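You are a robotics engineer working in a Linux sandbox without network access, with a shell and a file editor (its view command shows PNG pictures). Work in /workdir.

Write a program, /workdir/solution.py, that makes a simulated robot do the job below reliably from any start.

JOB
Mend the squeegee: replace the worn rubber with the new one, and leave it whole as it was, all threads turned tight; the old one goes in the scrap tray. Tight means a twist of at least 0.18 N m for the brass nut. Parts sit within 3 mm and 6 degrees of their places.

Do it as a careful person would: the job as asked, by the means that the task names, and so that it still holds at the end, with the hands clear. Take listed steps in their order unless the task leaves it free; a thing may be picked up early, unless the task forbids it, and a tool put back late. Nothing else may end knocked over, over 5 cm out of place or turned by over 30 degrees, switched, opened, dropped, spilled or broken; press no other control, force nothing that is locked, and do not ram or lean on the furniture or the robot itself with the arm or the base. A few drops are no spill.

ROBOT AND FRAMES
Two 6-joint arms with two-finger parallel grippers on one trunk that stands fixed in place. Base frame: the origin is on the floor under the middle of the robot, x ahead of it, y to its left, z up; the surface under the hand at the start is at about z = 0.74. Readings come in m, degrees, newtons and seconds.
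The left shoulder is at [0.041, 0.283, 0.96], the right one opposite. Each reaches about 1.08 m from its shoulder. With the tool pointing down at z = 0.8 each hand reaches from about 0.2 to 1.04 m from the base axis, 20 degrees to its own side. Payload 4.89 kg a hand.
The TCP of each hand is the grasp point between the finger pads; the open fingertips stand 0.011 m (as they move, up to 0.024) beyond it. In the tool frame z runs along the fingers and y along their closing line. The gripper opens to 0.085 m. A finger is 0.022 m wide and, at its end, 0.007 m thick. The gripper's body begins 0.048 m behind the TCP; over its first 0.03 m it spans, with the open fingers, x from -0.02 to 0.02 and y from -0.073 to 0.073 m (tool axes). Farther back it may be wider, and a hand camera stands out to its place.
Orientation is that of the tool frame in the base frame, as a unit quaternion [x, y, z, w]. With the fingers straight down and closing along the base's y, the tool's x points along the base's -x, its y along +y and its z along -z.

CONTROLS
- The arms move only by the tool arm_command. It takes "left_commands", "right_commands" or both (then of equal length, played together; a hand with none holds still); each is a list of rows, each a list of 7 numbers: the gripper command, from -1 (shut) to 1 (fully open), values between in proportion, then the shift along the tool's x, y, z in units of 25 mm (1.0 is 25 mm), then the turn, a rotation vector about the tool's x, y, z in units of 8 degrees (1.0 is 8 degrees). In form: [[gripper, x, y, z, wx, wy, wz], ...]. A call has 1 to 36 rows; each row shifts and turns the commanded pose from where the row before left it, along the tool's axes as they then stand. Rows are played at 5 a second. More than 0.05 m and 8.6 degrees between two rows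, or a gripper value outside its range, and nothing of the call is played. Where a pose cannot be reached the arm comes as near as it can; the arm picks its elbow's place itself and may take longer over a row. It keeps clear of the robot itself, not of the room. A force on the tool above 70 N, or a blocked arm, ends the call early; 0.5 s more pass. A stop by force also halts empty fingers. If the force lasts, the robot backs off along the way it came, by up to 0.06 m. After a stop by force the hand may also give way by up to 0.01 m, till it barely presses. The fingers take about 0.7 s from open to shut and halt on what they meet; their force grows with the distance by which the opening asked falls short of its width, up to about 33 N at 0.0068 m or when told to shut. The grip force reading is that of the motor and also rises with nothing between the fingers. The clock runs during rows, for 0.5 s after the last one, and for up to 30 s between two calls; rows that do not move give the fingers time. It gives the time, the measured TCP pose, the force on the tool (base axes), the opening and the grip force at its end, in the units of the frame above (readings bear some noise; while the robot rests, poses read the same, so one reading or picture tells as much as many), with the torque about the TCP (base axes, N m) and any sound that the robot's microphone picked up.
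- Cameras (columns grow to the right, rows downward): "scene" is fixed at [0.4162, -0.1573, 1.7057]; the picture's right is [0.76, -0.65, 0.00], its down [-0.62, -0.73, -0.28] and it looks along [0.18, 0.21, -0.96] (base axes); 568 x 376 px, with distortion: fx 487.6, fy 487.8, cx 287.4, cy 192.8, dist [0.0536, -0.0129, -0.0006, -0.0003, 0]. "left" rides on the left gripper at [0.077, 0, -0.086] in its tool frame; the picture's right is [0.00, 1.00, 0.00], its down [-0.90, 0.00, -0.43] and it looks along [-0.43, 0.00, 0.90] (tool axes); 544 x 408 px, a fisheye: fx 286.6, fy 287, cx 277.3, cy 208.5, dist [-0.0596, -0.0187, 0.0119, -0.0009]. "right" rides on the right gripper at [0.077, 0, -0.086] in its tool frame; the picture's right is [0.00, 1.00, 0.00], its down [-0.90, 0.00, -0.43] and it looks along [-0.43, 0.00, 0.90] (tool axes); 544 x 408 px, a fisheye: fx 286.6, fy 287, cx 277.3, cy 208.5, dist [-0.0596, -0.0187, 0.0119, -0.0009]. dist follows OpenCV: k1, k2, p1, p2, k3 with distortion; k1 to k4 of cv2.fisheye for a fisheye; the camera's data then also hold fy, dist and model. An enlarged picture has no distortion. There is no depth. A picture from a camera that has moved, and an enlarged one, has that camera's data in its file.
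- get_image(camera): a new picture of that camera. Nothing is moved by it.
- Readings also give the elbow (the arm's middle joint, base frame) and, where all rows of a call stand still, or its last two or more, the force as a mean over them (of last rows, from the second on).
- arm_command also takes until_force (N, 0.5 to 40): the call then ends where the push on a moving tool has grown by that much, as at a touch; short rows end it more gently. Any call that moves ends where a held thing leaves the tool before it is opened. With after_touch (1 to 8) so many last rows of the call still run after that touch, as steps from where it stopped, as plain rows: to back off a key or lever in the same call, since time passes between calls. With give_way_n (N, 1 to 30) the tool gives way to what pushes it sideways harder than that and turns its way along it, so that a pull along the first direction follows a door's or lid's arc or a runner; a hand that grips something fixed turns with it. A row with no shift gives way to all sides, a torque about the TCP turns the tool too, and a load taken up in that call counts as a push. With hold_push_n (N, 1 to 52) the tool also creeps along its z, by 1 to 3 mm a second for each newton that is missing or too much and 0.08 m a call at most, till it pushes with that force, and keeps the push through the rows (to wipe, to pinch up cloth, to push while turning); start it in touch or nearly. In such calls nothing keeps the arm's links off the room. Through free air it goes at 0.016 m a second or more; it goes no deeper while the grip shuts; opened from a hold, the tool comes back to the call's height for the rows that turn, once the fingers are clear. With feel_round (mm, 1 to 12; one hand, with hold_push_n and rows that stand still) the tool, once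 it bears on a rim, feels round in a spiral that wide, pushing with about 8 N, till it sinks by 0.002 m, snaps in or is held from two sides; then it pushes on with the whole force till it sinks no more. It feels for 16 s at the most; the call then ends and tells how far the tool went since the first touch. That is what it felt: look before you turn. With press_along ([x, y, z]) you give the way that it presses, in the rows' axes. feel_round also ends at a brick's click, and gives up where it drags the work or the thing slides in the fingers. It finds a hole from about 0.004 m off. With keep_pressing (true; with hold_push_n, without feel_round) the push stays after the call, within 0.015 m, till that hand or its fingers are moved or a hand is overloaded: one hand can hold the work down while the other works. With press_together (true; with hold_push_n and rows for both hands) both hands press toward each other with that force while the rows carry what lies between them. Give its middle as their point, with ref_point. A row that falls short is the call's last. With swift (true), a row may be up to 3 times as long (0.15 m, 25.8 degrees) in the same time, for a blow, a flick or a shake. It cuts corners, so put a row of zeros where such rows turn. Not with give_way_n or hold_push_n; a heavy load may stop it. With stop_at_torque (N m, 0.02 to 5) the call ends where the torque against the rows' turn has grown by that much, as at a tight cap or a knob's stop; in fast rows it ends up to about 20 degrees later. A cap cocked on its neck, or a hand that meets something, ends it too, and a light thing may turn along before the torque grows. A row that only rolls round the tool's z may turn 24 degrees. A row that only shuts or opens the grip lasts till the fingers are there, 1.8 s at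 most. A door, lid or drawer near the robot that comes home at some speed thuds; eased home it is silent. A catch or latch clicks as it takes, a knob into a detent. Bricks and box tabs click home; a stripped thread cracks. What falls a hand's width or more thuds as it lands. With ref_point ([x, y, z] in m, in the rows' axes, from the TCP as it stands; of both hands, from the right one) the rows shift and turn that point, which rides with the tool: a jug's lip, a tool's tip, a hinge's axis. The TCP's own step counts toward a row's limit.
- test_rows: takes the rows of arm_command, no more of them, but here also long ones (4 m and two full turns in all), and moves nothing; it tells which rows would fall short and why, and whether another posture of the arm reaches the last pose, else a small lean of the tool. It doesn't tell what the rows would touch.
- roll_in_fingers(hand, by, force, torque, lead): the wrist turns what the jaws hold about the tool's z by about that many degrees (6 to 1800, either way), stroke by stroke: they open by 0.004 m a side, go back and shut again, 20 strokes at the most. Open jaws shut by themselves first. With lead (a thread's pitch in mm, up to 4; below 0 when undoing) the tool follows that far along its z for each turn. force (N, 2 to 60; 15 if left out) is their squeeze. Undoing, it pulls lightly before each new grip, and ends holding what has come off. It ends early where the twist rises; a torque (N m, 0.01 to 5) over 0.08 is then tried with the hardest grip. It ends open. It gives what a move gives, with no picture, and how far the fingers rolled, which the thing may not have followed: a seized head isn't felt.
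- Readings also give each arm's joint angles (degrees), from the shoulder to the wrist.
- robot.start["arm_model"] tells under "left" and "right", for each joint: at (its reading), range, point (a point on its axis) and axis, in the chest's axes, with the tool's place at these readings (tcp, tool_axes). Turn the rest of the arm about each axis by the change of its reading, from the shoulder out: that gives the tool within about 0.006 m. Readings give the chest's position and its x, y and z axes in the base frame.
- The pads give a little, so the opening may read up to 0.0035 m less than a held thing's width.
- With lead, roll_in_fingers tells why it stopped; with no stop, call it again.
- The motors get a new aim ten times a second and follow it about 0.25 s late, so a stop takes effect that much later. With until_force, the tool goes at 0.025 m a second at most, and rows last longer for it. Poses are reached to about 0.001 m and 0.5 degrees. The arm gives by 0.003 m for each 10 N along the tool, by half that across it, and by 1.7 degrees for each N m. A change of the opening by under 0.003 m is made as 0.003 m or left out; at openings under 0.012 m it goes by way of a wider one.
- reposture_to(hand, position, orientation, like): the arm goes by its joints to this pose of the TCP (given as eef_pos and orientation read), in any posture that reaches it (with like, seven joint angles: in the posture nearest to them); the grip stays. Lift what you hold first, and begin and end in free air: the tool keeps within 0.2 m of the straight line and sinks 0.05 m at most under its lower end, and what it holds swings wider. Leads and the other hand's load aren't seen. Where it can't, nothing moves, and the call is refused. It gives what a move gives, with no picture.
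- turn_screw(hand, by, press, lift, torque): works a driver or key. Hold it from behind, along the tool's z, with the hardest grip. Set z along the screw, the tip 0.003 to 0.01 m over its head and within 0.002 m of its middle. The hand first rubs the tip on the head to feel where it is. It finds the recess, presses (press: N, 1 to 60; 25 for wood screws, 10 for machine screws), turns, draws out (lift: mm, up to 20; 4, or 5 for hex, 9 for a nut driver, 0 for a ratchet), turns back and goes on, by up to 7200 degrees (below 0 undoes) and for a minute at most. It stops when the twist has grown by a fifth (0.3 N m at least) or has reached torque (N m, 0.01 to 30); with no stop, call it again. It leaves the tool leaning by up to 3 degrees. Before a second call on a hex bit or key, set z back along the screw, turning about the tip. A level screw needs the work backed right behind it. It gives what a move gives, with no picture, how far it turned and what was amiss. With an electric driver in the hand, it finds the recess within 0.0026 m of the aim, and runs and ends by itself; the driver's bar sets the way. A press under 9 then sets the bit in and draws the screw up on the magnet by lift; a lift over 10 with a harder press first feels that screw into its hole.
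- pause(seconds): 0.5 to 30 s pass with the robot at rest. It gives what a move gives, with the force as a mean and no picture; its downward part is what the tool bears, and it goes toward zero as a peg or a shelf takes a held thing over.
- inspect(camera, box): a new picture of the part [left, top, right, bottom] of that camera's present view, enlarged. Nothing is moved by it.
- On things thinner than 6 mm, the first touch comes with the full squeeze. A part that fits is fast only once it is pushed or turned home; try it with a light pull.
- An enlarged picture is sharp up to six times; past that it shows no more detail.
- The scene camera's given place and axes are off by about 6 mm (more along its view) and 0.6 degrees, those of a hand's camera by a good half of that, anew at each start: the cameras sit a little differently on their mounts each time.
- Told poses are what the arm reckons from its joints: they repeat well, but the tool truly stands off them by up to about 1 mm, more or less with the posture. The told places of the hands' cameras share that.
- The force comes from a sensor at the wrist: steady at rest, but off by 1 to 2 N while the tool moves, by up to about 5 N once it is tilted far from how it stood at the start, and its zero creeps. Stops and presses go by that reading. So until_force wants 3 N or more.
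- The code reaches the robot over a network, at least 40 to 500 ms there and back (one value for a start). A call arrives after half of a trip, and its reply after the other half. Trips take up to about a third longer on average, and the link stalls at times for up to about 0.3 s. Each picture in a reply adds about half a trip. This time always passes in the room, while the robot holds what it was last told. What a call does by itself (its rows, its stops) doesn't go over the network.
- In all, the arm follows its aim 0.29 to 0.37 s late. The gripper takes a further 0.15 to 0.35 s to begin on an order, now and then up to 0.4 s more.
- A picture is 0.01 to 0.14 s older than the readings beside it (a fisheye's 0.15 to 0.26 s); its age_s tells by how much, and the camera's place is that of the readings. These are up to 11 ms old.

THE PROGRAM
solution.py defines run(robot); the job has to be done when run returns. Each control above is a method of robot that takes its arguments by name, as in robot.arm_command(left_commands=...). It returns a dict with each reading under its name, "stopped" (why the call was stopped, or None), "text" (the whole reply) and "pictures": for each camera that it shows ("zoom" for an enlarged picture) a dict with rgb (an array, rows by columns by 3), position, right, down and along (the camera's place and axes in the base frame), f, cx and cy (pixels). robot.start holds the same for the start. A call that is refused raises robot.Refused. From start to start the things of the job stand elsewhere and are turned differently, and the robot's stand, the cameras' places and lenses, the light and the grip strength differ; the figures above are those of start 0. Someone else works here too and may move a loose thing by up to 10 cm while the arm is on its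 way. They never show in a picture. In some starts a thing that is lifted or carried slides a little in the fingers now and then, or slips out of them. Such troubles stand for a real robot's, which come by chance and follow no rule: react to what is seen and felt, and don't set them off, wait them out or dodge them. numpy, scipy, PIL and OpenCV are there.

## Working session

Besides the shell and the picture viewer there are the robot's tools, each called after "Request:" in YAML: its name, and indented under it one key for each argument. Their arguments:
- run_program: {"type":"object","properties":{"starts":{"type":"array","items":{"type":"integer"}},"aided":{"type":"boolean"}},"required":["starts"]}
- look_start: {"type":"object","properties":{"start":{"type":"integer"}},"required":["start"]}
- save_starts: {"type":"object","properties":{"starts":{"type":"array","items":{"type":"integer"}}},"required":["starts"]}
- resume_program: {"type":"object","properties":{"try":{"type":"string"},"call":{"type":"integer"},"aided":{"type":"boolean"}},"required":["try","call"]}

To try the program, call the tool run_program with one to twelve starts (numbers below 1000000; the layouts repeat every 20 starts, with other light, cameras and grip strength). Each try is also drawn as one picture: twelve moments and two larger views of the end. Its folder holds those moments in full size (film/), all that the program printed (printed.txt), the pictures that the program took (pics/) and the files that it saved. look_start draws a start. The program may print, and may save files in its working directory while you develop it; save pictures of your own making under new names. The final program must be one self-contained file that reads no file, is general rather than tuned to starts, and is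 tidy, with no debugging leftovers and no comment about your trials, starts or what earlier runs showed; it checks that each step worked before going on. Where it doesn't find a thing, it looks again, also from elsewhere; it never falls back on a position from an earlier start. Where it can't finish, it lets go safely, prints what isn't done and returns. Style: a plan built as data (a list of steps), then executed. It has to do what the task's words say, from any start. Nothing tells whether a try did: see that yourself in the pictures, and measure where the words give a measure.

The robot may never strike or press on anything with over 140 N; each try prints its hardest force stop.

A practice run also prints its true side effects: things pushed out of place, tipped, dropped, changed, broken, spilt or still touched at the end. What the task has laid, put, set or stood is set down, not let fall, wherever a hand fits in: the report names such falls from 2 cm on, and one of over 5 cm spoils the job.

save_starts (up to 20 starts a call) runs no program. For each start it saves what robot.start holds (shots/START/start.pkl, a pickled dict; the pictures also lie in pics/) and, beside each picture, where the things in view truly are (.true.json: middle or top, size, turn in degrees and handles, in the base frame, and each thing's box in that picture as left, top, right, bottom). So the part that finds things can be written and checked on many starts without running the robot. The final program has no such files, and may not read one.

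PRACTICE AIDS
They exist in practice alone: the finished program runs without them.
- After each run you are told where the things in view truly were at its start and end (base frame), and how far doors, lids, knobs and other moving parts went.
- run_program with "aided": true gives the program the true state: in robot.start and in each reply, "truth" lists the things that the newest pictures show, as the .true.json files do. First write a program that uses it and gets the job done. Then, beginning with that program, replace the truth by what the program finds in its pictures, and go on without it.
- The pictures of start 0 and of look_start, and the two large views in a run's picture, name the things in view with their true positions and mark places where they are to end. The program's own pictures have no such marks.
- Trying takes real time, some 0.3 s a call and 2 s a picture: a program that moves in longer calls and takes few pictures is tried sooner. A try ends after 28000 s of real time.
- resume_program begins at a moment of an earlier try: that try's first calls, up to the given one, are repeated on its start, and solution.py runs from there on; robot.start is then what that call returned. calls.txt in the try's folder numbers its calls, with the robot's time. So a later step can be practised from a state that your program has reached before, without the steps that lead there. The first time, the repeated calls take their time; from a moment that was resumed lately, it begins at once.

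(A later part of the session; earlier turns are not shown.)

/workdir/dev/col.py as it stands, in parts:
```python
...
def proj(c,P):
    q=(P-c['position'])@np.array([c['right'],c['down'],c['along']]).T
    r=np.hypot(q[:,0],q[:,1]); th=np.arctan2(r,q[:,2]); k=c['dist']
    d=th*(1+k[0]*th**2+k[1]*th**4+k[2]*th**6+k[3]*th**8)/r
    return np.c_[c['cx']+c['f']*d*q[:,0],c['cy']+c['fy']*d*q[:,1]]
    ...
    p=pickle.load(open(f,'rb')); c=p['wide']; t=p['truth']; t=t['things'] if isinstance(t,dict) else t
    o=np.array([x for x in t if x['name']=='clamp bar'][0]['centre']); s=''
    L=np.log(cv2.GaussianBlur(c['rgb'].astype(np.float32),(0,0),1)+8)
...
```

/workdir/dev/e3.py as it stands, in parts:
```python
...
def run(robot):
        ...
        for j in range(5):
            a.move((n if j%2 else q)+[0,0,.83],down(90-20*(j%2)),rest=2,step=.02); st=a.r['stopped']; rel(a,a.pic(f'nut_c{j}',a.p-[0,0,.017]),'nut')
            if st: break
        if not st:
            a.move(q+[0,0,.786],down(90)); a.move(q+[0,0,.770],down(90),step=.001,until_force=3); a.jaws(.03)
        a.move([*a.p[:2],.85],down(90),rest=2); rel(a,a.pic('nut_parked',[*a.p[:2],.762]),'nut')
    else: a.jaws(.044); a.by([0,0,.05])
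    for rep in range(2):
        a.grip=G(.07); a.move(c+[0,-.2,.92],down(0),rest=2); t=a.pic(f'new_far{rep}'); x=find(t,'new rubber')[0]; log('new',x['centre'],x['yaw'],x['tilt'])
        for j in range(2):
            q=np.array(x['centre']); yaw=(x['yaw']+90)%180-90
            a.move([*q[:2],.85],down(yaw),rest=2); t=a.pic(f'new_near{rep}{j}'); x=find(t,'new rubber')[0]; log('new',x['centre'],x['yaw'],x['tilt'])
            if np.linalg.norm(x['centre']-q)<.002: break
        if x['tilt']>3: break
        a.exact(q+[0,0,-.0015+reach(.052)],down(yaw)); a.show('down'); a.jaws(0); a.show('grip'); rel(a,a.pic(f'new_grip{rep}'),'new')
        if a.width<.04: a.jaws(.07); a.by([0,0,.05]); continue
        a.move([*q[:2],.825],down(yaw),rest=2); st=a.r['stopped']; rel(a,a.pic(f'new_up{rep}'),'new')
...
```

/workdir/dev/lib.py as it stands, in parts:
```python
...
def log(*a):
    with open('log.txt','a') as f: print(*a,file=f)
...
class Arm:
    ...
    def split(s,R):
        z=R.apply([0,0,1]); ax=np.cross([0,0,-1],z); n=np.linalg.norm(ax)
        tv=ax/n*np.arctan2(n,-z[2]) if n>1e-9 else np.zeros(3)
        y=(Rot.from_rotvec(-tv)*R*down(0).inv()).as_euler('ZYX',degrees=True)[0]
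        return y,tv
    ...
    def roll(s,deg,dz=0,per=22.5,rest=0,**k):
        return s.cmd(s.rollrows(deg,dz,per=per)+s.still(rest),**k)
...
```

View /workdir/v/a.png

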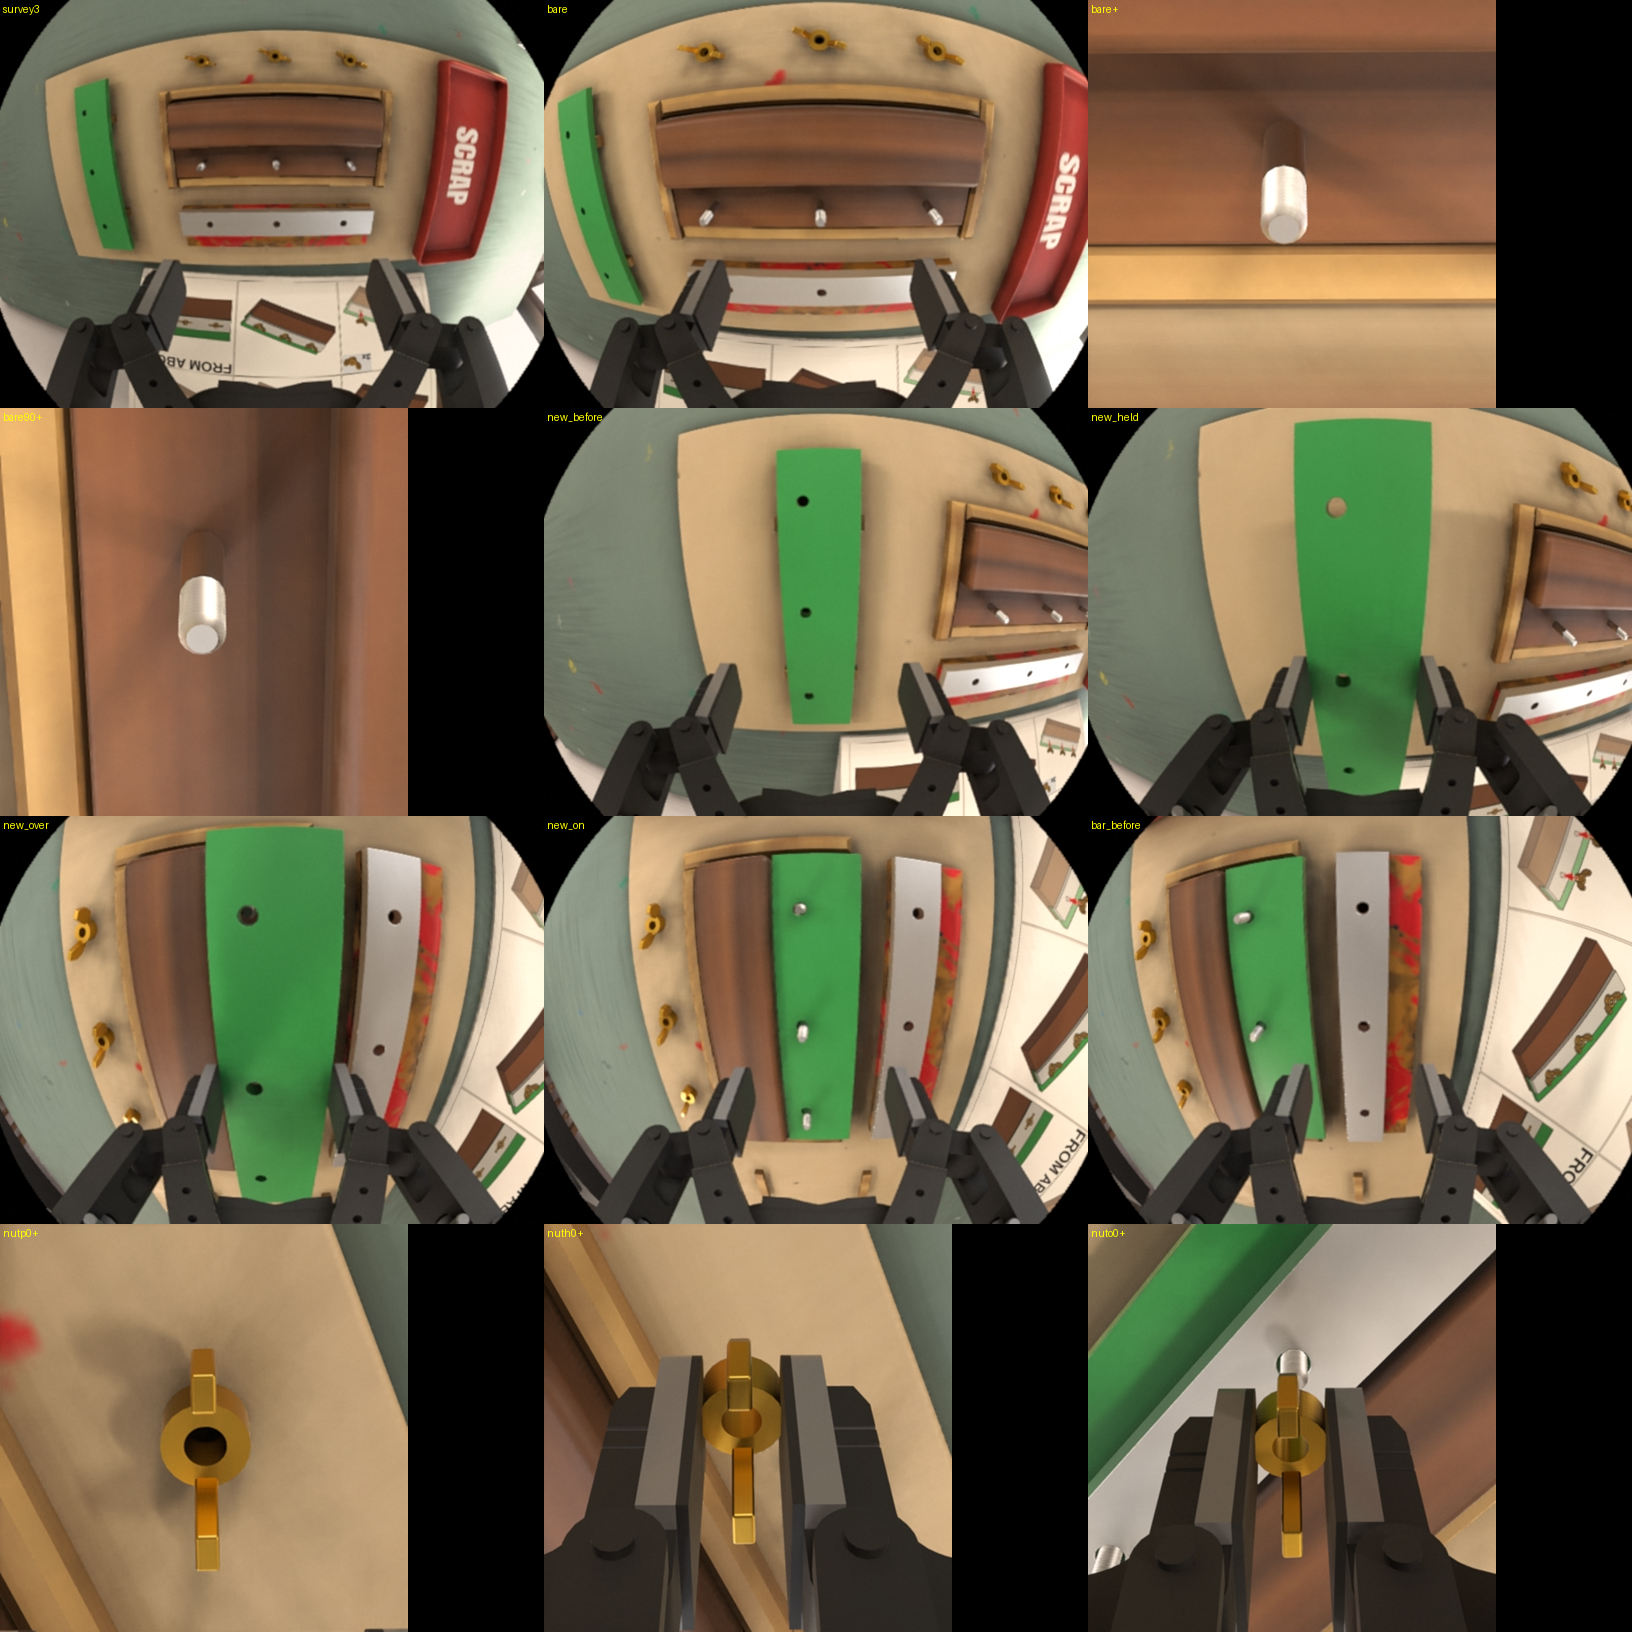

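```bash
cd /workdir; python -c "import matplotlib; print(matplotlib.__version__)"; cat > dev/col2.py <<'E'
import pickle,glob,numpy as np,cv2
from PIL import Image,ImageDraw
def chroma(rgb):
    L=np.log(cv2.GaussianBlur(rgb.astype(np.float32),(0,0),.8)+12)
    return np.dstack([L[...,0]-L[...,1],L[...,1]-L[...,2]])
def cast(c):
    x=c[::4,::4].reshape(-1,2); m=np.array([.15,.25])
    for bw in(.12,.1,.08,.06,.05,.05):
        w=np.exp(-((x-m)**2).sum(1)/2/bw**2); m=w@x/w.sum()
    return m
fs=sorted(glob.glob('runs/0*/*_cal1.pkl'))
tiles=[]
for f in fs[::2][:9]:
    p=pickle.load(open(f,'rb')); rgb=np.vstack([p['wide']['rgb'],p['zoom']['rgb'][::2]]); c=chroma(rgb); m=cast(chroma(p['wide']['rgb'])); print(f,m)
    x=(c-m).reshape(-1,2); col=rgb.reshape(-1,3)
    S=150; im=np.full((450,520,3),255,np.uint8)
    u=np.clip(((x[:,0]+1.3)*S).astype(int),0,519); v=np.clip(((2.0-x[:,1])*S).astype(int),0,449)
    im[v,u]=col
    for g in np.arange(-1,2.1,.5):
        im[:,int((g+1.3)*S)]=(0,0,255) if g==0 else (200,200,255); im[min(449,int((2-g)*S))]=(0,0,255) if g==0 else (200,200,255)
    tiles.append(im)
Image.fromarray(np.vstack([np.hstack(tiles[i:i+3]) for i in (0,3,6)])).save('v/a.png')
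E
python dev/col2.py
```

```text
runs/007_start0/left_cal1.pkl [0.14527084 0.2321741 ]
runs/007_start14/left_cal1.pkl [0.12704462 0.22028787]
runs/007_start2/left_cal1.pkl [0.1189314  0.24877147]
runs/010_start1/right_cal1.pkl [0.14505048 0.25309278]
runs/010_start11/right_cal1.pkl [0.15092099 0.16015494]
runs/010_start14/right_cal1.pkl [0.18280477 0.28943545]
runs/010_start4/right_cal1.pkl [0.06974277 0.18549846]
runs/010_start6/right_cal1.pkl [0.15201241 0.2333994 ]
runs/010_start8/right_cal1.pkl [0.14119631 0.286846  ]Traceback (most recent call last):
  File "<string>", line 1, in <module>
    import matplotlib; print(matplotlib.__version__)
    ^^^^^^^^^^^^^^^^^
ModuleNotFoundError: No module named 'matplotlib'
```

View /workdir/v/a.png

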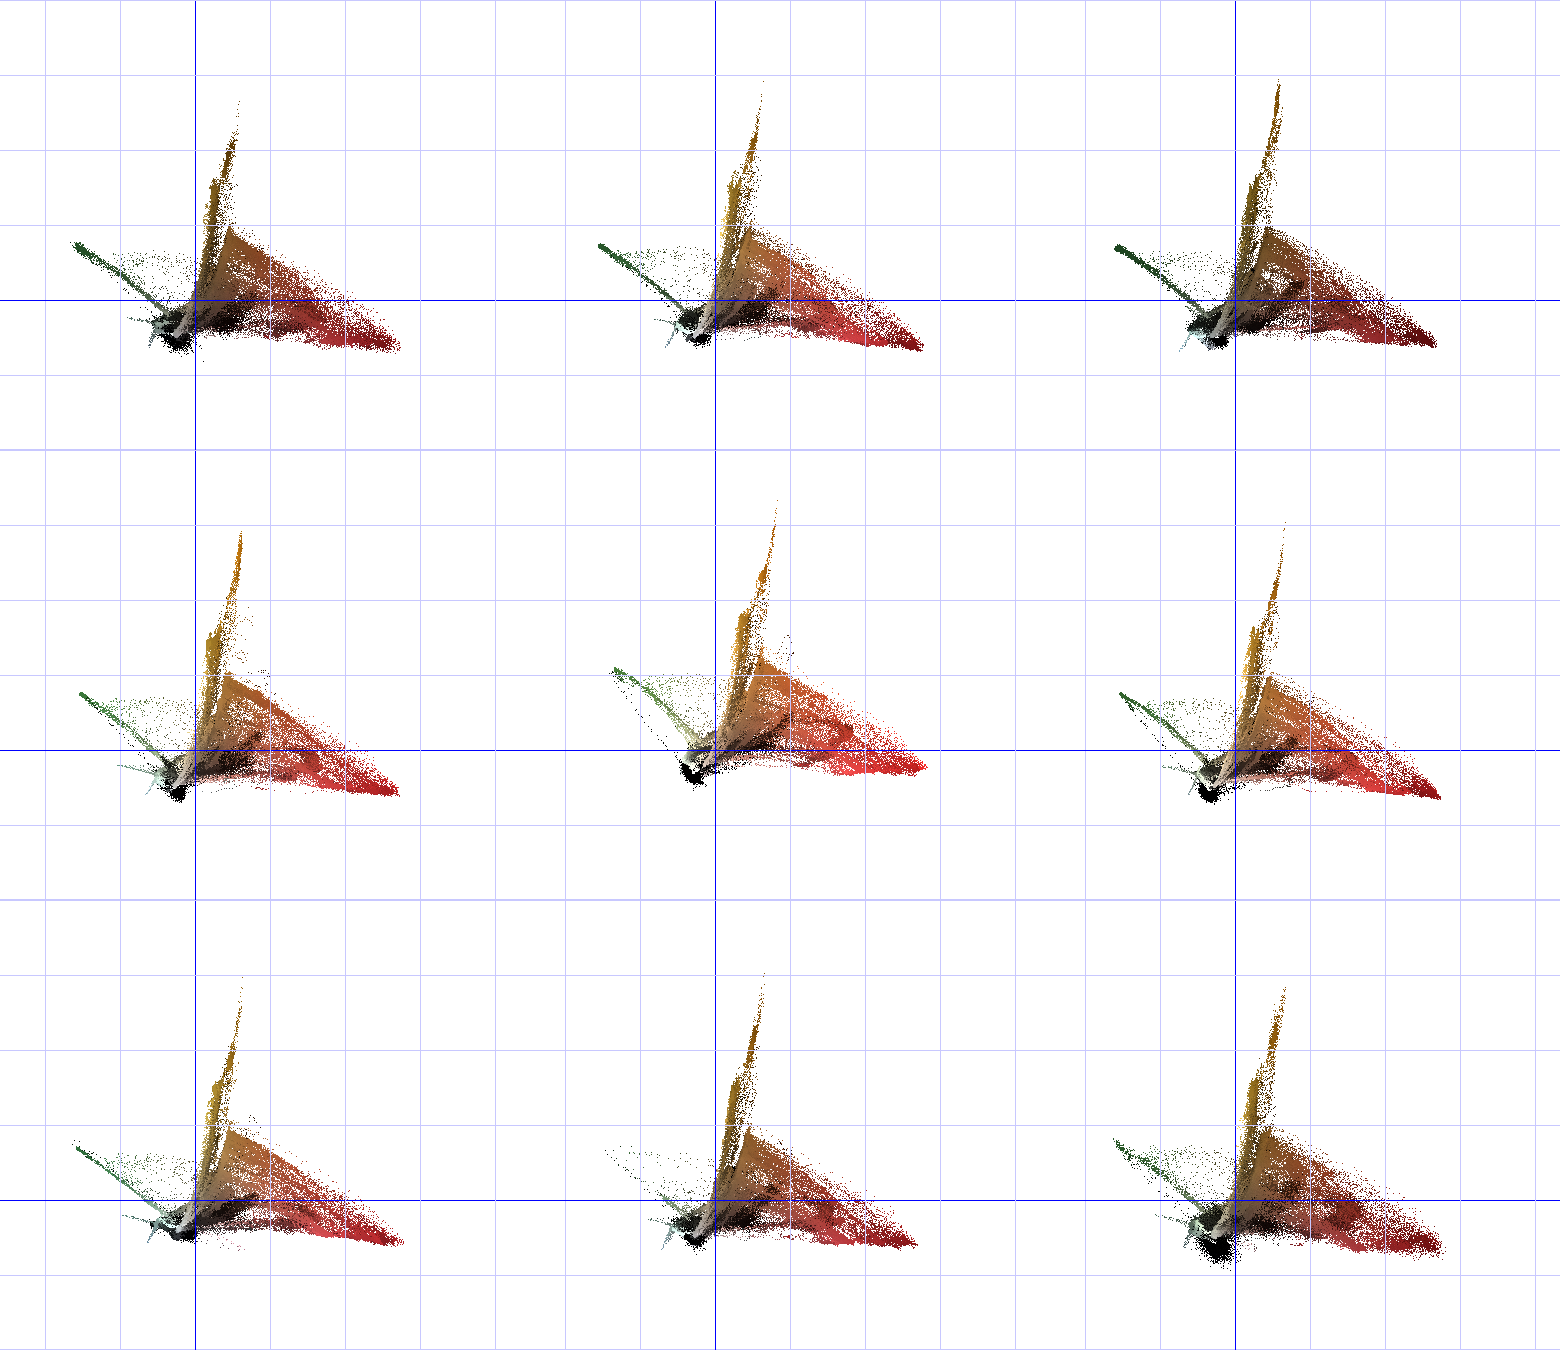

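```bash
cd /workdir; mkdir -p src; cat > src/head.py <<'E'
"""Mend the squeegee: swap the worn rubber for the new one and tighten the three wing nuts.

The hand cameras find each part by its colours and then fit its edges. The job is a list of
steps (PLAN); each step looks before it acts, checks its result and is tried again if it failed.
Lengths are in metres and angles in degrees. A pose is a 4 x 4 matrix in the base frame.
"""
from collections import namedtuple

import cv2
import numpy as np
from scipy.spatial import ConvexHull
from scipy.spatial.transform import Rotation

E
cat > src/geometry.py <<'E'

# ---------------------------------------------------------------- geometry

UP = np.array([0.0, 0.0, 1.0])


def frame(shift=(0, 0, 0), turn=(0, 0, 0)):
    """Pose, or stack of poses, from a shift and a rotation vector."""
    shift, turn = np.broadcast_arrays(np.asarray(shift, float), np.asarray(turn, float))
    pose = np.tile(np.eye(4), shift.shape[:-1] + (1, 1))
    pose[..., :3, :3] = Rotation.from_rotvec(np.radians(turn)).as_matrix()
    pose[..., :3, 3] = shift
    return pose


def level(place, yaw=0.0):
    return frame(place, yaw * UP)


def nudged(pose, offset):
    """The pose shifted and turned in its own axes by six numbers."""
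    return pose @ frame(offset[..., :3], offset[..., 3:])


def placed(pose, points):
    return np.asarray(points, float) @ pose[..., :3, :3].swapaxes(-1, -2) + (
        pose[..., None, :3, 3] if pose.ndim > 2 else pose[:3, 3])


def heading(pose):
    return np.degrees(np.arctan2(pose[1, 0], pose[0, 0]))


def tilt(pose):
    return np.degrees(np.arccos(np.clip(pose[2, 2], -1, 1)))


def wrap(angle, period=360.0):
    return (angle + period / 2) % period - period / 2


def unit(vectors):
    return vectors / np.maximum(np.linalg.norm(vectors, axis=-1, keepdims=True), 1e-12)


def grid(xs, ys, zs):
    return np.stack(np.meshgrid(xs, ys, zs), axis=-1).reshape(-1, 3).astype(float)


def ring(radius, z, x=0.0, y=0.0, count=24):
    angles = np.arange(count) * 2 * np.pi / count
    return np.column_stack([x + radius * np.cos(angles), y + radius * np.sin(angles), np.full(count, z)])


def outline(half_x, half_y, z, y=0.0):
    return np.vstack([grid(np.linspace(-half_x, half_x, 12), [y - half_y, y + half_y], z),
                      grid([-half_x, half_x], y + np.linspace(-half_y, half_y, 6)[1:-1], z)])

E
cat > src/shapes.py <<'E'

# ---------------------------------------------------------------- the parts

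class Shape:
    """A part as a camera sees it: the edges of convex pieces, rims of holes, and coloured spots.

    A spot group is (colour, weight, points); a weight below zero says "not this colour".
    """

    def __init__(self, pieces, spots, rims=(), screens=(), spacing=0.003):
        self.spots = spots
        self.hulls = [ConvexHull(piece) for piece in [*pieces, *screens]]
        edges = [edge for hull in self.hulls[:len(pieces)] for edge in self._creases(hull, spacing)]
        for rim in rims:
            tangents = unit(np.roll(rim, 1, axis=0) - np.roll(rim, -1, axis=0))
            normal = UP if rim[0, 2] >= 0 else -UP
            edges += [(point, tangent, normal, -normal * 0) for point, tangent in zip(rim, tangents)]
        self.points, self.tangents, self.face_a, self.face_b = np.array(edges).swapaxes(0, 1)
        self.sharp = np.sum(self.face_a * self.face_b, axis=1) < 0.6

    @staticmethod
    def _creases(hull, spacing):
        for face, others in enumerate(hull.neighbors):
            for corner, other in enumerate(others):
                normals = hull.equations[[face, other], :3]
                if face < other and normals[0] @ normals[1] < 0.9999:
                    start, end = hull.points[np.delete(hull.simplices[face], corner)]
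                    count = max(1, round(np.linalg.norm(end - start) / spacing))
                    for share in (np.arange(count) + 0.5) / count:
                        yield start + share * (end - start), unit(end - start), *normals

    def visible(self, eye):
        """Which edge points show from a place given in the part's own axes."""
        rays = eye - self.points
        front_a, front_b = (np.sum(rays * face, axis=1) > 0 for face in (self.face_a, self.face_b))
        shown = np.where(self.sharp, front_a | front_b, front_a ^ front_b)
        for hull in self.hulls:
            heights = self.points @ hull.equations[:, :3].T + hull.equations[:, 3] + 1e-4
            slopes = rays @ hull.equations[:, :3].T
            crossings = -heights / np.where(slopes == 0, 1e-12, slopes)
            enter = np.where(slopes < 0, crossings, 0).max(axis=1)
            leave = np.where(slopes >= 0, crossings, 1).min(axis=1)
            shown &= np.maximum(enter, 0) >= leave
        return shown


# Colours are stretches in the plane of log(R/G) and log(G/B), counted from the board's colour:
# from, to and width.
COLOURS = {
    'brass': [((0.11, 0.50), (0.14, 0.80), 0.07), ((0.14, 0.80), (0.30, 1.40), 0.12)],
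    'worn': [((0.24, 0.46), (1.30, -0.30), 0.10), ((0.16, 0.25), (0.24, 0.46), 0.07)],
    'green': [((-0.90, 0.40), (-0.55, 0.20), 0.16)],
    'steel': [((-0.15, -0.25), (-0.11, -0.18), 0.07)],
    'handle': [((0.13, -0.02), (0.40, 0.08), 0.07)],
    'red': [((0.55, -0.12), (0.90, -0.10), 0.13)],
}
BOARD_COLOUR = np.array([0.15, 0.25])

Strip = namedtuple('Strip', 'name shape width thickness hole_offset')

STUD_X = (-0.075, 0.0, 0.075)
HALF_LENGTH = 0.11
HUB_WIDTH = 0.014


def strip(name, colour, width, thickness, hole_offset):
    """A flat part with three holes. Its origin is its middle, x runs along it, the holes lie toward -y."""
    top, half = thickness / 2, width / 2
    spots = [(colour, 0.6, grid(np.linspace(-0.107, 0.107, 12), np.linspace(0.003 - half, half - 0.003, 4), top)),
             (colour, -0.4, outline(HALF_LENGTH + 0.006, half + 0.006, 0))]
    rims = [ring(0.00365, z, x, -hole_offset) for x in STUD_X for z in (top, -top)]
    body = grid([-HALF_LENGTH, HALF_LENGTH], [-half, half], [-top, top])
    return Strip(name, Shape([body], spots, rims, spacing=0.005), width, thickness, hole_offset)


NEW = strip('new rubber', 'green', 0.052, 0.009, 0.010)
WORN = strip('worn rubber', 'worn', 0.052, 0.009, 0.010)
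BAR = strip('clamp bar', 'steel', 0.030, 0.010, 0.0)


def hub(x=0.0):
    return np.vstack([ring(HUB_WIDTH / 2, 0, x), ring(HUB_WIDTH / 2, 0.010, x)])


def wing(side):
    profile = [(0.0056, 0.002), (0.0135, 0.0055), (0.0168, 0.0105), (0.0168, 0.020), (0.011, 0.020), (0.0056, 0.010)]
    return np.array([(side * r, y, z) for r, z in profile for y in (-0.0018, 0.0018)])


# A nut's origin is the middle of its foot, with the wings along x.
NUT = Shape([hub(), wing(-1), wing(1)],
            [('brass', 0.35, ring(0.0053, 0.010, count=10)),
             ('brass', 0.35, grid([-0.015, -0.012, -0.009, 0.009, 0.012, 0.015], 0, [0.010, 0.014])),
             ('brass', -0.3, np.vstack([grid([-0.015, 0.015], [-0.007, 0.007], [0.008, 0.014]),
                                        grid([-0.004, 0.004], [-0.012, 0.012], 0.006)]))],
            rims=[ring(0.0034, 0.010)], spacing=0.0015)

# The squeegee's origin is on the middle stud, level with the bar's top; y points to the rubber's edge.
RIDGE = grid([-HALF_LENGTH, HALF_LENGTH], [-0.066, -0.017], [-0.027, -0.003])
ALONG = np.linspace(-0.105, 0.105, 10)
SQUEEGEE = Shape([grid([-HALF_LENGTH, HALF_LENGTH], [-0.015, 0.015], [-0.010, 0]), *map(hub, STUD_X)],
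                 [('steel', 0.3, grid(ALONG, [-0.011, 0.011], 0)),
                  ('steel', -0.2, outline(HALF_LENGTH + 0.006, 0.022, -0.003)),
                  ('handle', 0.25, grid(ALONG, [-0.028, -0.058], -0.003)),
                  ('brass', 0.25, np.vstack([ring(0.005, 0.010, x, count=6) for x in STUD_X]))],
                 rims=[ring(0.0034, 0.010, x) for x in STUD_X],
                 screens=[RIDGE, grid([-HALF_LENGTH, HALF_LENGTH], [-0.016, 0.036], [-0.019, -0.009])], spacing=0.005)
STUDS = Shape([np.vstack([ring(0.003, -0.008, x), ring(0.003, 0.0075, x), ring(0.0021, 0.009, x)]) for x in STUD_X],
              [('steel', 0.6, grid(STUD_X, 0, [0.002, 0.005, 0.008])),
               ('steel', -0.4, np.vstack([ring(0.008, 0.004, x, count=6) for x in STUD_X]))],
              screens=[grid([-HALF_LENGTH, HALF_LENGTH], [-0.016, 0.018], [-0.027, -0.006])], spacing=0.0015)

# The tray's origin is the middle of its rim, with x along it.
TRAY = Shape([grid([-0.131, 0.131], [-0.055, 0.055], [-0.001, 0])],
             [('red', 0.6, outline(0.127, 0.051, 0)), ('red', -0.4, outline(0.141, 0.065, -0.004))], spacing=0.006)

E
cat > src/vision.py <<'E'

# ---------------------------------------------------------------- seeing

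Match = namedtuple('Match', 'points pixels normals weights')
Fit = namedtuple('Fit', 'pose colour edges')


def fingertip(opening):
    """How far the fingertips stand beyond the TCP."""
    return float(np.interp(opening, [0, 0.014, 0.03, 0.04, 0.052, 0.065, 0.0853],
                           [0.0246, 0.0249, 0.0239, 0.023, 0.0211, 0.0184, 0.0113]))


def gripper_pieces(opening):
    tip, half = fingertip(opening), opening / 2
    pieces = [grid([-0.022, 0.022], [-0.075, 0.075], [-0.075, -0.046])]
    for side in (-1, 1):
        pieces.append(grid([-0.012, 0.012], side * np.array([half - 0.001, half + 0.009]), [tip - 0.04, tip + 0.001]))
        pieces.append(np.vstack([grid([-0.016, 0.016], side * np.array([half + 0.002, half + 0.016]), tip - 0.022),
                                 grid([-0.021, 0.021], side * np.array([half - 0.002, half + 0.034]), tip - 0.046),
                                 grid([-0.021, 0.021], side * np.array([0.004, 0.07]), -0.05)]))
    return pieces


class View:
    """One picture of a hand camera. `mount` is how the camera sits off its told place."""

    def __init__(self, picture, mount, tool, opening, board=None):
        self.lens = picture
        self.told = np.eye(4)
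        self.told[:3] = np.column_stack([picture[key] for key in ('right', 'down', 'along', 'position')])
        self.camera = nudged(self.told, mount)
        self.image = cv2.GaussianBlur(picture['rgb'].astype(np.float32), (0, 0), 0.7 if 'dist' in picture else 1.2)
        chroma = -np.diff(np.log(self.image + 12), axis=2)
        self.board = self._board_colour(chroma) if board is None else board
        self.chroma = chroma - self.board
        self.clear = self._clear_part(tool, opening)
        self.maps = {}

    @staticmethod
    def _board_colour(chroma):
        samples, mode = chroma[::4, ::4].reshape(-1, 2), BOARD_COLOUR
        for width in (0.1, 0.08, 0.06, 0.05, 0.05):
            weights = np.exp(-np.sum((samples - mode) ** 2, axis=1) / (2 * width ** 2)) + 1e-12
            mode = weights @ samples / weights.sum()
        return np.clip(mode, BOARD_COLOUR - 0.1, BOARD_COLOUR + 0.1)

    def _clear_part(self, tool, opening):
        clear = np.zeros(self.image.shape[:2], np.uint8)
        if 'dist' in self.lens:
            cv2.circle(clear, (round(self.lens['cx']), round(self.lens['cy'])), round(self.lens['f'] * 0.95), 1, -1)
        else:
            clear[:] = 1
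        for piece in gripper_pieces(opening):
            corners = np.clip(self.project(placed(tool, piece)), -2e4, 2e4).astype(np.int32)
            cv2.fillConvexPoly(clear, cv2.convexHull(corners), 0)
        clear[[0, -1]] = clear[:, [0, -1]] = 0
        return clear > 0

    def project(self, points, camera=None):
        camera = self.camera if camera is None else camera
        local = (points - camera[:3, 3]) @ camera[:3, :3]
        lens = self.lens
        if 'dist' in lens:
            off_axis = np.maximum(np.hypot(local[..., 0], local[..., 1]), 1e-9)
            angle = np.arctan2(off_axis, local[..., 2])
            scale = angle * np.polyval([*lens['dist'][::-1], 1], np.minimum(angle, 1.3) ** 2) / off_axis
        else:
            scale = 1 / np.maximum(local[..., 2], 0.005)
        return local[..., :2] * scale[..., None] * [lens['f'], lens.get('fy', lens['f'])] + [lens['cx'], lens['cy']]

    def at(self, values, pixels):
        height, width = values.shape[:2]
        return values[np.clip(pixels[..., 1] + 0.5, 0, height - 1).astype(int),
                      np.clip(pixels[..., 0] + 0.5, 0, width - 1).astype(int)]

    def likeness(self, colour):
        """From 1 where the picture has this colour to -1 where it has not; 0 where it is hidden."""
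        if colour not in self.maps:
            like = 0
            for start, end, width in COLOURS[colour]:
                run, offsets = np.subtract(end, start), self.chroma - start
                offsets -= np.clip(offsets @ run / (run @ run), 0, 1)[..., None] * run
                like = np.maximum(like, 1 / (1 + (np.sum(offsets ** 2, axis=2) / width ** 2) ** 2 / 2))
            self.maps[colour] = cv2.GaussianBlur((2 * like - 1) * self.clear, (0, 0), 1.0)
        return self.maps[colour]

    def colour_score(self, shape, poses):
        return sum(weight * self.at(self.likeness(colour), self.project(placed(poses, points))).mean(axis=-1)
                   for colour, weight, points in shape.spots)

    def match(self, shape, pose, radius):
        """For each edge point in view, the most likely edge in the picture within a radius."""
        eye = self.camera[:3, 3]
        shown = shape.visible(placed(np.linalg.inv(pose), eye))
        shown &= self.at(self.clear, self.project(placed(pose, shape.points)))
        if shown.sum() < 3:
            return None
        points = shape.points[shown]
        pixels = self.project(placed(pose, points))
        along = unit(self.project(placed(pose, points + 1e-4 * shape.tangents[shown])) - pixels)
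        across = along[:, ::-1] * [1, -1]
        pixel_size = np.linalg.norm(placed(pose, points) - eye, axis=1) / self.lens['f']
        span = np.maximum(radius / pixel_size, 1.5)[:, None]
        steps = np.arange(-int(span.max()) - 3, int(span.max()) + 4)
        taps = (pixels[:, None] + steps[:, None] * across[:, None]).astype(np.float32)
        profiles = np.mean([cv2.remap(self.image, taps + np.float32(side * along[:, None]), None, cv2.INTER_LINEAR,
                                      borderMode=cv2.BORDER_REPLICATE) for side in (-1.5, 0, 1.5)], axis=0)
        slopes = np.linalg.norm(profiles[:, 2:] - profiles[:, :-2], axis=2)
        before, here, after = slopes[:, :-2], slopes[:, 1:-1], slopes[:, 2:]
        contrast = here / (np.linalg.norm(profiles[:, 2:-2], axis=2) + 60)
        strength = contrast ** 2 / (contrast ** 2 + 0.08 ** 2) * ((here >= before) & (here > after))
        offsets = steps[2:-2] + 0.5 * (before - after) / np.minimum(before + after - 2 * here, -1e-6)
        merit = strength * np.exp(-2 * (offsets / span) ** 2) * self.at(self.clear, taps[:, 2:-2])
        best = np.arange(len(points)), merit.argmax(axis=1)
        found = merit[best] > 0.03
        return Match(points, pixels + (found * offsets[best])[:, None] * across, across * pixel_size[:, None],
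                     found * strength[best] / (pixel_size + 3e-4) ** 2)

    def misses(self, match, pose, camera=None):
        return np.sum((self.project(placed(pose, match.points), camera) - match.pixels) * match.normals, axis=1)


def solve(misses, weights, start, spread, tolerance):
    """Robust least squares; `spread` says how far each unknown may lie from zero."""
    values, spread = np.array(start, float), np.maximum(spread, 1e-7)
    for _ in range(4):
        now = misses(values)
        slopes = np.column_stack([(misses(values + step) - now) * 1e3 for step in np.diag(spread) * 1e-3])
        weighted = slopes.T * weights / (1 + (now / tolerance) ** 2)
        values -= spread * np.linalg.solve(weighted @ slopes + np.eye(len(values)), weighted @ now + values / spread)
    return values


def refine(shape, views, pose, spread, radius=0.004):
    """Move a pose, within a spread in its own axes, till the shape's edges lie on those in the pictures."""
    offset, support = np.zeros(6), 0.0
    for radius in np.geomspace(radius, 0.0006, 6):
        pairs = [(view, view.match(shape, nudged(pose, offset), radius)) for view in views]
        pairs = [pair for pair in pairs if pair[1]]
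        if not pairs:
            break

        def misses(values):
            return np.concatenate([view.misses(match, nudged(pose, values)) for view, match in pairs])

        weights = np.concatenate([match.weights for _, match in pairs])
        offset = solve(misses, weights, offset, spread, radius / 2)
        support = np.mean((weights > 0) & (np.abs(misses(offset)) < 0.0005))
    pose = nudged(pose, offset)
    return Fit(pose, max(view.colour_score(shape, pose) for view in views), support)


def search(shape, views, seeds, spread, rng):
    """The best fits of a shape, starting from many rough poses."""
    def score(poses):
        return sum(view.colour_score(shape, poses) for view in views)

    spread, scores, fits = np.asarray(spread, float), score(seeds), []
    for _ in range(5):
        pose = seeds[scores.argmax()]
        scores[np.linalg.norm(seeds[:, :3, 3] - pose[:3, 3], axis=1) < 2 * spread[1]] -= 0.3
        for scale in np.geomspace(1, 0.1, 8):
            offsets = rng.normal(size=(200, 6)) * spread * scale
            pose = nudged(pose, offsets[np.argsort(score(nudged(pose, offsets)))[-10:]].mean(axis=0))
        fits.append(refine(shape, views, pose, spread, 0.003))
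    return sorted(fits, key=lambda fit: -fit.colour - fit.edges)


def scatter(centre, radius, rng, count=12000):
    """Level poses of any heading round a place."""
    angles, radii = rng.uniform(0, 2 * np.pi, count), radius * np.sqrt(rng.uniform(size=count))
    places = centre + np.column_stack([radii * np.cos(angles), radii * np.sin(angles), np.zeros(count)])
    return frame(places, rng.uniform(-180, 180, (count, 1)) * UP)

E
cat > dev/vt.py <<'E'
import pickle,glob,sys,time,os
from PIL import Image,ImageDraw
exec(''.join(open(f'/workdir/src/{n}.py').read() for n in ('head','geometry','shapes','vision')))
np.set_printoptions(precision=4,suppress=True,linewidth=200)
rng=np.random.default_rng(0)
def load(f,mount=np.zeros(6)):
    p=pickle.load(open(f if f.endswith('.pkl') else f+'.pkl','rb'))
    tool=np.eye(4); tool[:3,:3]=Rotation.from_quat(p['q']).as_matrix(); tool[:3,3]=p['p']
    v=[View(p['wide'],mount,tool,p['w'])]
    if 'zoom' in p: v.append(View(p['zoom'],mount,tool,p['w'],v[0].board))
    t=p['truth']; t=t['things'] if isinstance(t,dict) else t
    return v,t,tool
def tr(t,name): return [x for x in t if name in x['name']]
def draw(v,items=(),mask=True,scale=1,text=''):
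    im=v.lens['rgb'].copy()
    if mask: im[~v.clear]=im[~v.clear]//2+np.array([0,0,100],np.uint8)
    im=cv2.resize(im,None,fx=scale,fy=scale,interpolation=cv2.INTER_CUBIC)
    for sh,pose in items:
        s=sh.visible(placed(np.linalg.inv(pose),v.camera[:3,3]))
        for u in (v.project(placed(pose,sh.points[s]))+.5)*scale-.5:
            if np.all(np.abs(u)<5000): cv2.circle(im,(int(round(u[0]*16)),int(round(u[1]*16))),12,(0,255,255),-1,cv2.LINE_AA,4)
    cv2.putText(im,text,(3,14),0,.45,(255,255,0),1)
    return im
def mont(ims,cols,out='v/a.png'):
    h=max(i.shape[0] for i in ims); w=max(i.shape[1] for i in ims)
    M=np.zeros((h*((len(ims)+cols-1)//cols),w*cols,3),np.uint8)
    for k,i in enumerate(ims): M[k//cols*h:k//cols*h+i.shape[0],k%cols*w:k%cols*w+i.shape[1]]=i
    Image.fromarray(M).save(out)
FLAT=np.array([.008,.005,0,0,0,6])
E
cat > dev/t1.py <<'E'
exec(open('dev/vt.py').read())
ims=[]
for f in sorted(glob.glob('runs/0*/*_survey.pkl')):
    v,t,_=load(f); c=np.array(tr(t,'clamp bar')[0]['centre']); t0=time.time()
    fits=search(SQUEEGEE,v,scatter(np.array([.66,0,.779]),.25,rng,40000),FLAT,rng)
    print(f[5:30],[( (x.pose[:2,3]-c[:2]).round(4).tolist(),round(heading(x.pose),1),round(x.colour,2),round(x.edges,2)) for x in (fits[0],fits[-1])],round(time.time()-t0,1))
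    ims.append(draw(v[0],[(SQUEEGEE,fits[0].pose)]))
mont(ims[::3][:6],3)
E
python dev/t1.py 2>&1 | sed 's/np.float[0-9]*//g'
```

```text
007_start0/left_survey.pk [([-0.0024, -0.001], (-90.1), (0.52), (0.47)), ([0.1941, 0.0737], (145.7), (0.05), (0.14))] 0.8
007_start0/right_survey.p [([0.0016, 0.0005], (-89.6), (0.63), (0.47)), ([0.0016, -0.0], (-89.6), (0.61), (0.47))] 0.7
007_start14/left_survey.p [([0.0009, -0.0003], (-90.2), (0.69), (0.45)), ([0.1881, -0.0682], (41.2), (0.08), (0.17))] 0.6
007_start14/right_survey. [([0.0031, -0.0021], (-89.7), (0.61), (0.47)), ([0.1893, -0.0724], (45.9), (0.06), (0.13))] 0.7
007_start2/left_survey.pk [([-0.0035, 0.0012], (-90.3), (0.71), (0.58)), ([0.1642, -0.1205], (90.0), (0.09), (0.18))] 0.6
007_start2/right_survey.p [([0.0019, -0.0038], (-89.7), (0.62), (0.35)), ([0.002, 0.0628], (-89.7), (0.2), (0.22))] 0.7
010_start1/right_survey.p [([0.0021, -0.0039], (-90.1), (0.6), (0.44)), ([0.2167, 0.1355], (-163.4), (0.04), (0.17))] 0.7
010_start10/right_survey. [([-0.0016, 0.0013], (-89.7), (0.72), (0.51)), ([0.1916, 0.0751], (137.9), (0.08), (0.14))] 0.7
010_start11/right_survey. [([-0.1655, -0.2924], (-55.0), (0.08), (0.0)), ([-0.1338, -0.3335], (-51.2), (0.06), (0.0))] 0.6
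010_start12/right_survey. [([0.0044, 0.0025], (-89.9), (0.63), (0.44)), ([0.0046, -0.0663], (-89.9), (0.19), (0.32))] 0.6
010_start14/right_survey. [([0.0036, -0.0025], (-89.6), (0.64), (0.5)), ([0.0038, -0.0472], (-89.7), (0.21), (0.25))] 0.7
010_start3/right_survey.p [([-0.0017, -0.0018], (-90.2), (0.72), (0.4)), ([-0.0016, 0.0377], (-90.2), (0.24), (0.26))] 0.7
010_start4/right_survey.p [([0.0045, 0.0008], (-90.0), (0.6), (0.47)), ([0.0045, 0.042], (-89.9), (0.23), (0.26))] 0.7
010_start5/right_survey.p [([-0.0013, -0.0031], (-90.4), (0.62), (0.45)), ([-0.166, -0.2941], (-55.0), (0.05), (0.17))] 0.6
010_start6/right_survey.p [([-0.0033, -0.0028], (-90.5), (0.72), (0.49)), ([-0.0035, -0.0429], (-90.5), (0.24), (0.27))] 0.6
010_start7/right_survey.p [([-0.0012, 0.0017], (-90.4), (0.72), (0.38)), ([0.1689, -0.1263], (71.2), (0.09), (0.1))] 0.7
010_start8/right_survey.p [([0.0002, -0.0016], (-89.8), (0.59), (0.52)), ([0.0, 0.0645], (-89.7), (0.18), (0.42))] 0.8
010_start9/right_survey.p [([-0.001, -0.0028], (-90.4), (0.7), (0.5)), ([0.2016, 0.0446], (85.3), (0.05), (0.23))] 0.7
```

View /workdir/v/a.png

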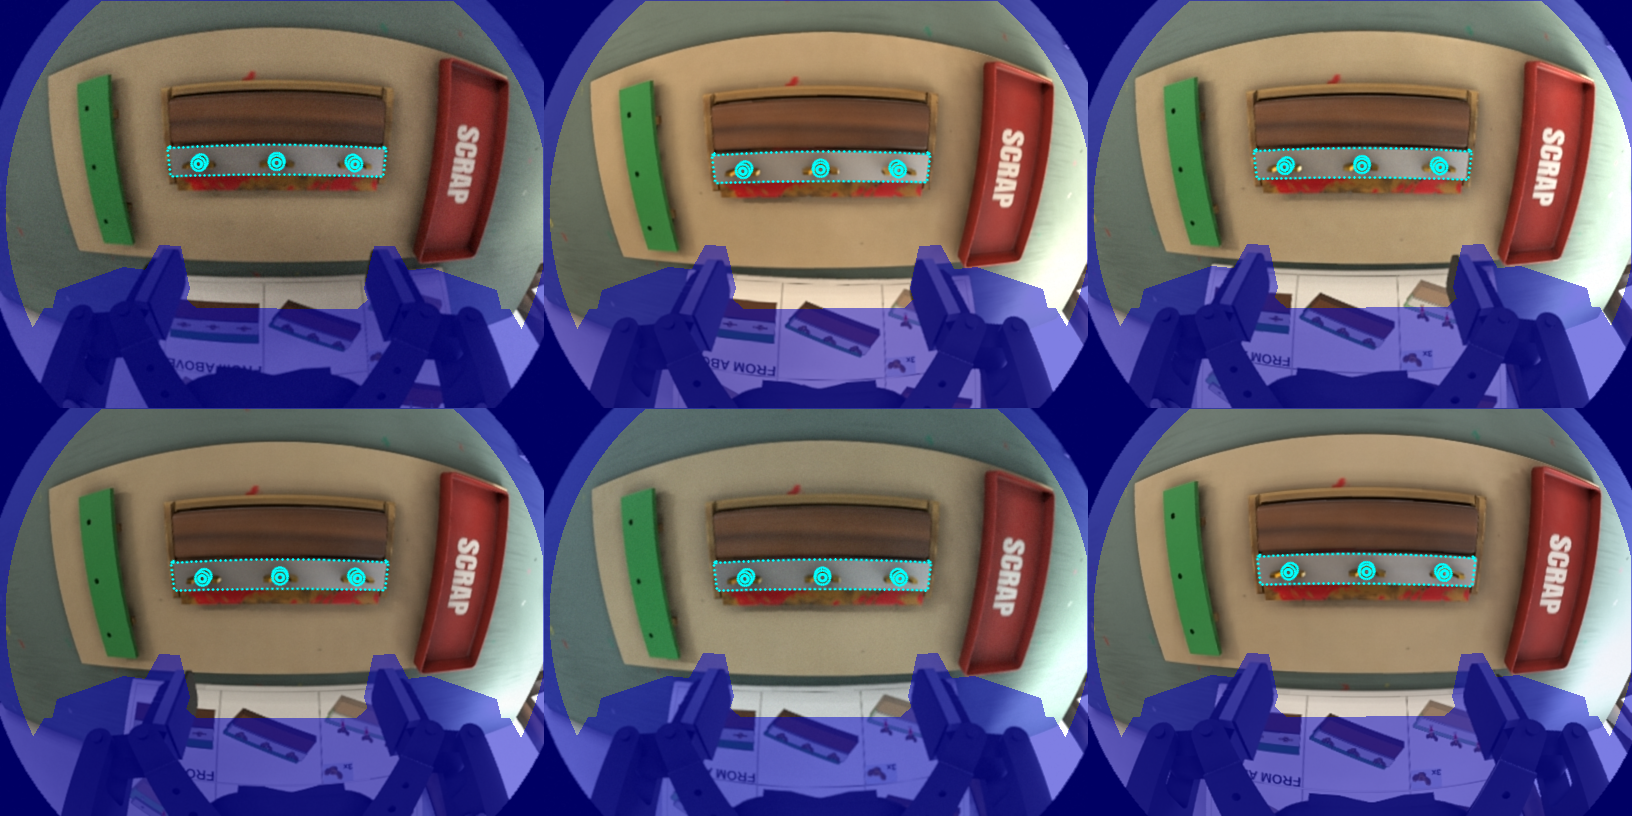

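```bash
cd /workdir; cat > dev/t2.py <<'E'
exec(open('dev/vt.py').read())
ims=[]
for f in sys.argv[2:]:
    v,t,_=load('runs/'+f.rstrip('+')); v=v[-1] if f.endswith('+') else v[0]; print(v.board)
    ims.append(draw(v,mask=False))
    for c in sys.argv[1].split(','): ims.append(np.dstack([((v.likeness(c)+1)*127).astype(np.uint8)]*3))
mont(ims,len(sys.argv[1].split(','))+1)
E
python dev/t2.py steel,handle 010_start11/right_survey 010_start11/right_cal0 010_start4/right_survey; python - <<'E'
exec(open('dev/vt.py').read())
for f in sorted(glob.glob('runs/0*/*_cal0.pkl')):
    v,t,_=load(f); v=v[0]; c=np.array(tr(t,'clamp bar')[0]['centre']); P=level([c[0],c[1],.779],-90); s=f[5:26]
    for pts in(grid([-.045,-.03,.03,.045],np.linspace(-.006,.006,5),0),grid(np.linspace(-.09,.09,20),np.linspace(-.028,-.055,5),-.003),grid(np.linspace(-.09,.09,20),np.linspace(.06,.09,5),-.027)):
        u=v.project(placed(P,pts)); s+=f'  {np.median(v.at(v.chroma,u),0).round(2)} {np.median(v.at(v.image,u),0).round()}'
    print(s,v.board.round(2))
E
```

```text
[0.1086 0.15  ]
[0.2262 0.3053]
[0.0704 0.1887]
007_start0/left_cal0.  [-0.11 -0.21] [152. 147. 144.]  [0.2  0.03] [114.  78.  57.]  [-0.    0.01] [176. 151. 117.] [0.14 0.23]
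007_start0/right_cal0  [-0.11 -0.21] [126. 118. 113.]  [0.2  0.03] [94. 60. 43.]  [-0.    0.01] [151. 126.  95.] [0.17 0.25]
007_start14/left_cal0  [-0.11 -0.2 ] [145. 141. 140.]  [0.2  0.03] [102.  70.  52.]  [-0.01 -0.  ] [158. 138. 107.] [0.12 0.22]
007_start14/right_cal  [-0.11 -0.21] [163. 150. 137.]  [0.2  0.02] [115.  74.  50.]  [-0. -0.] [182. 150. 109.] [0.18 0.29]
007_start2/left_cal0.  [-0.11 -0.19] [96. 95. 89.]  [0.18 0.02] [66. 47. 33.]  [-0. -0.] [111.  98.  73.] [0.11 0.25]
007_start2/right_cal0  [-0.11 -0.2 ] [98. 94. 90.]  [0.18 0.02] [69. 47. 33.]  [0.01 0.01] [122. 103.  78.] [0.15 0.24]
010_start1/right_cal0  [-0.1 -0.2] [172. 164. 154.]  [0.2  0.03] [125.  86.  62.]  [-0.01  0.  ] [201. 173. 132.] [0.14 0.25]
010_start10/right_cal  [-0.11 -0.19] [130. 132. 131.]  [0.18 0.02] [94. 67. 51.]  [-0.  0.] [150. 134. 107.] [0.1 0.2]
010_start11/right_cal  [-0.12 -0.2 ] [174. 154. 138.]  [0.2  0.03] [135.  83.  55.]  [-0.   -0.01] [232. 182. 131.] [0.23 0.31]
010_start12/right_cal  [-0.11 -0.2 ] [116. 112. 109.]  [0.18 0.  ] [82. 57. 41.]  [ 0. -0.] [140. 120.  92.] [0.14 0.23]
010_start14/right_cal  [-0.11 -0.21] [158. 146. 133.]  [0.2  0.02] [112.  73.  49.]  [-0.  0.] [178. 147. 106.] [0.18 0.29]
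010_start3/right_cal0  [-0.13 -0.22] [120. 118. 113.]  [0.18 0.01] [92. 63. 45.]  [-0.01  0.  ] [156. 135. 100.] [0.13 0.26]
010_start4/right_cal0  [-0.11 -0.19] [148. 153. 154.]  [0.19 0.02] [102.  76.  58.]  [-0.  0.] [184. 171. 139.] [0.07 0.18]
010_start5/right_cal0  [-0.12 -0.21] [111. 109. 106.]  [0.18 0.01] [82. 57. 42.]  [-0.01  0.01] [146. 127.  98.] [0.13 0.22]
010_start6/right_cal0  [-0.12 -0.2 ] [122. 118. 114.]  [0.18 0.01] [90. 62. 45.]  [-0.01  0.  ] [161. 137. 105.] [0.15 0.23]
010_start7/right_cal0  [-0.11 -0.2 ] [136. 130. 126.]  [0.19 0.02] [99. 67. 49.]  [-0.01  0.  ] [162. 139. 107.] [0.15 0.23]
010_start8/right_cal0  [-0.11 -0.21] [137. 133. 121.]  [0.18 0.01] [98. 69. 48.]  [-0.  0.] [166. 144. 104.] [0.14 0.28]
010_start9/right_cal0  [-0.13 -0.2 ] [95. 91. 90.]  [0.18 0.02] [72. 48. 35.]  [ 0. -0.] [113.  96.  74.] [0.15 0.22]
```

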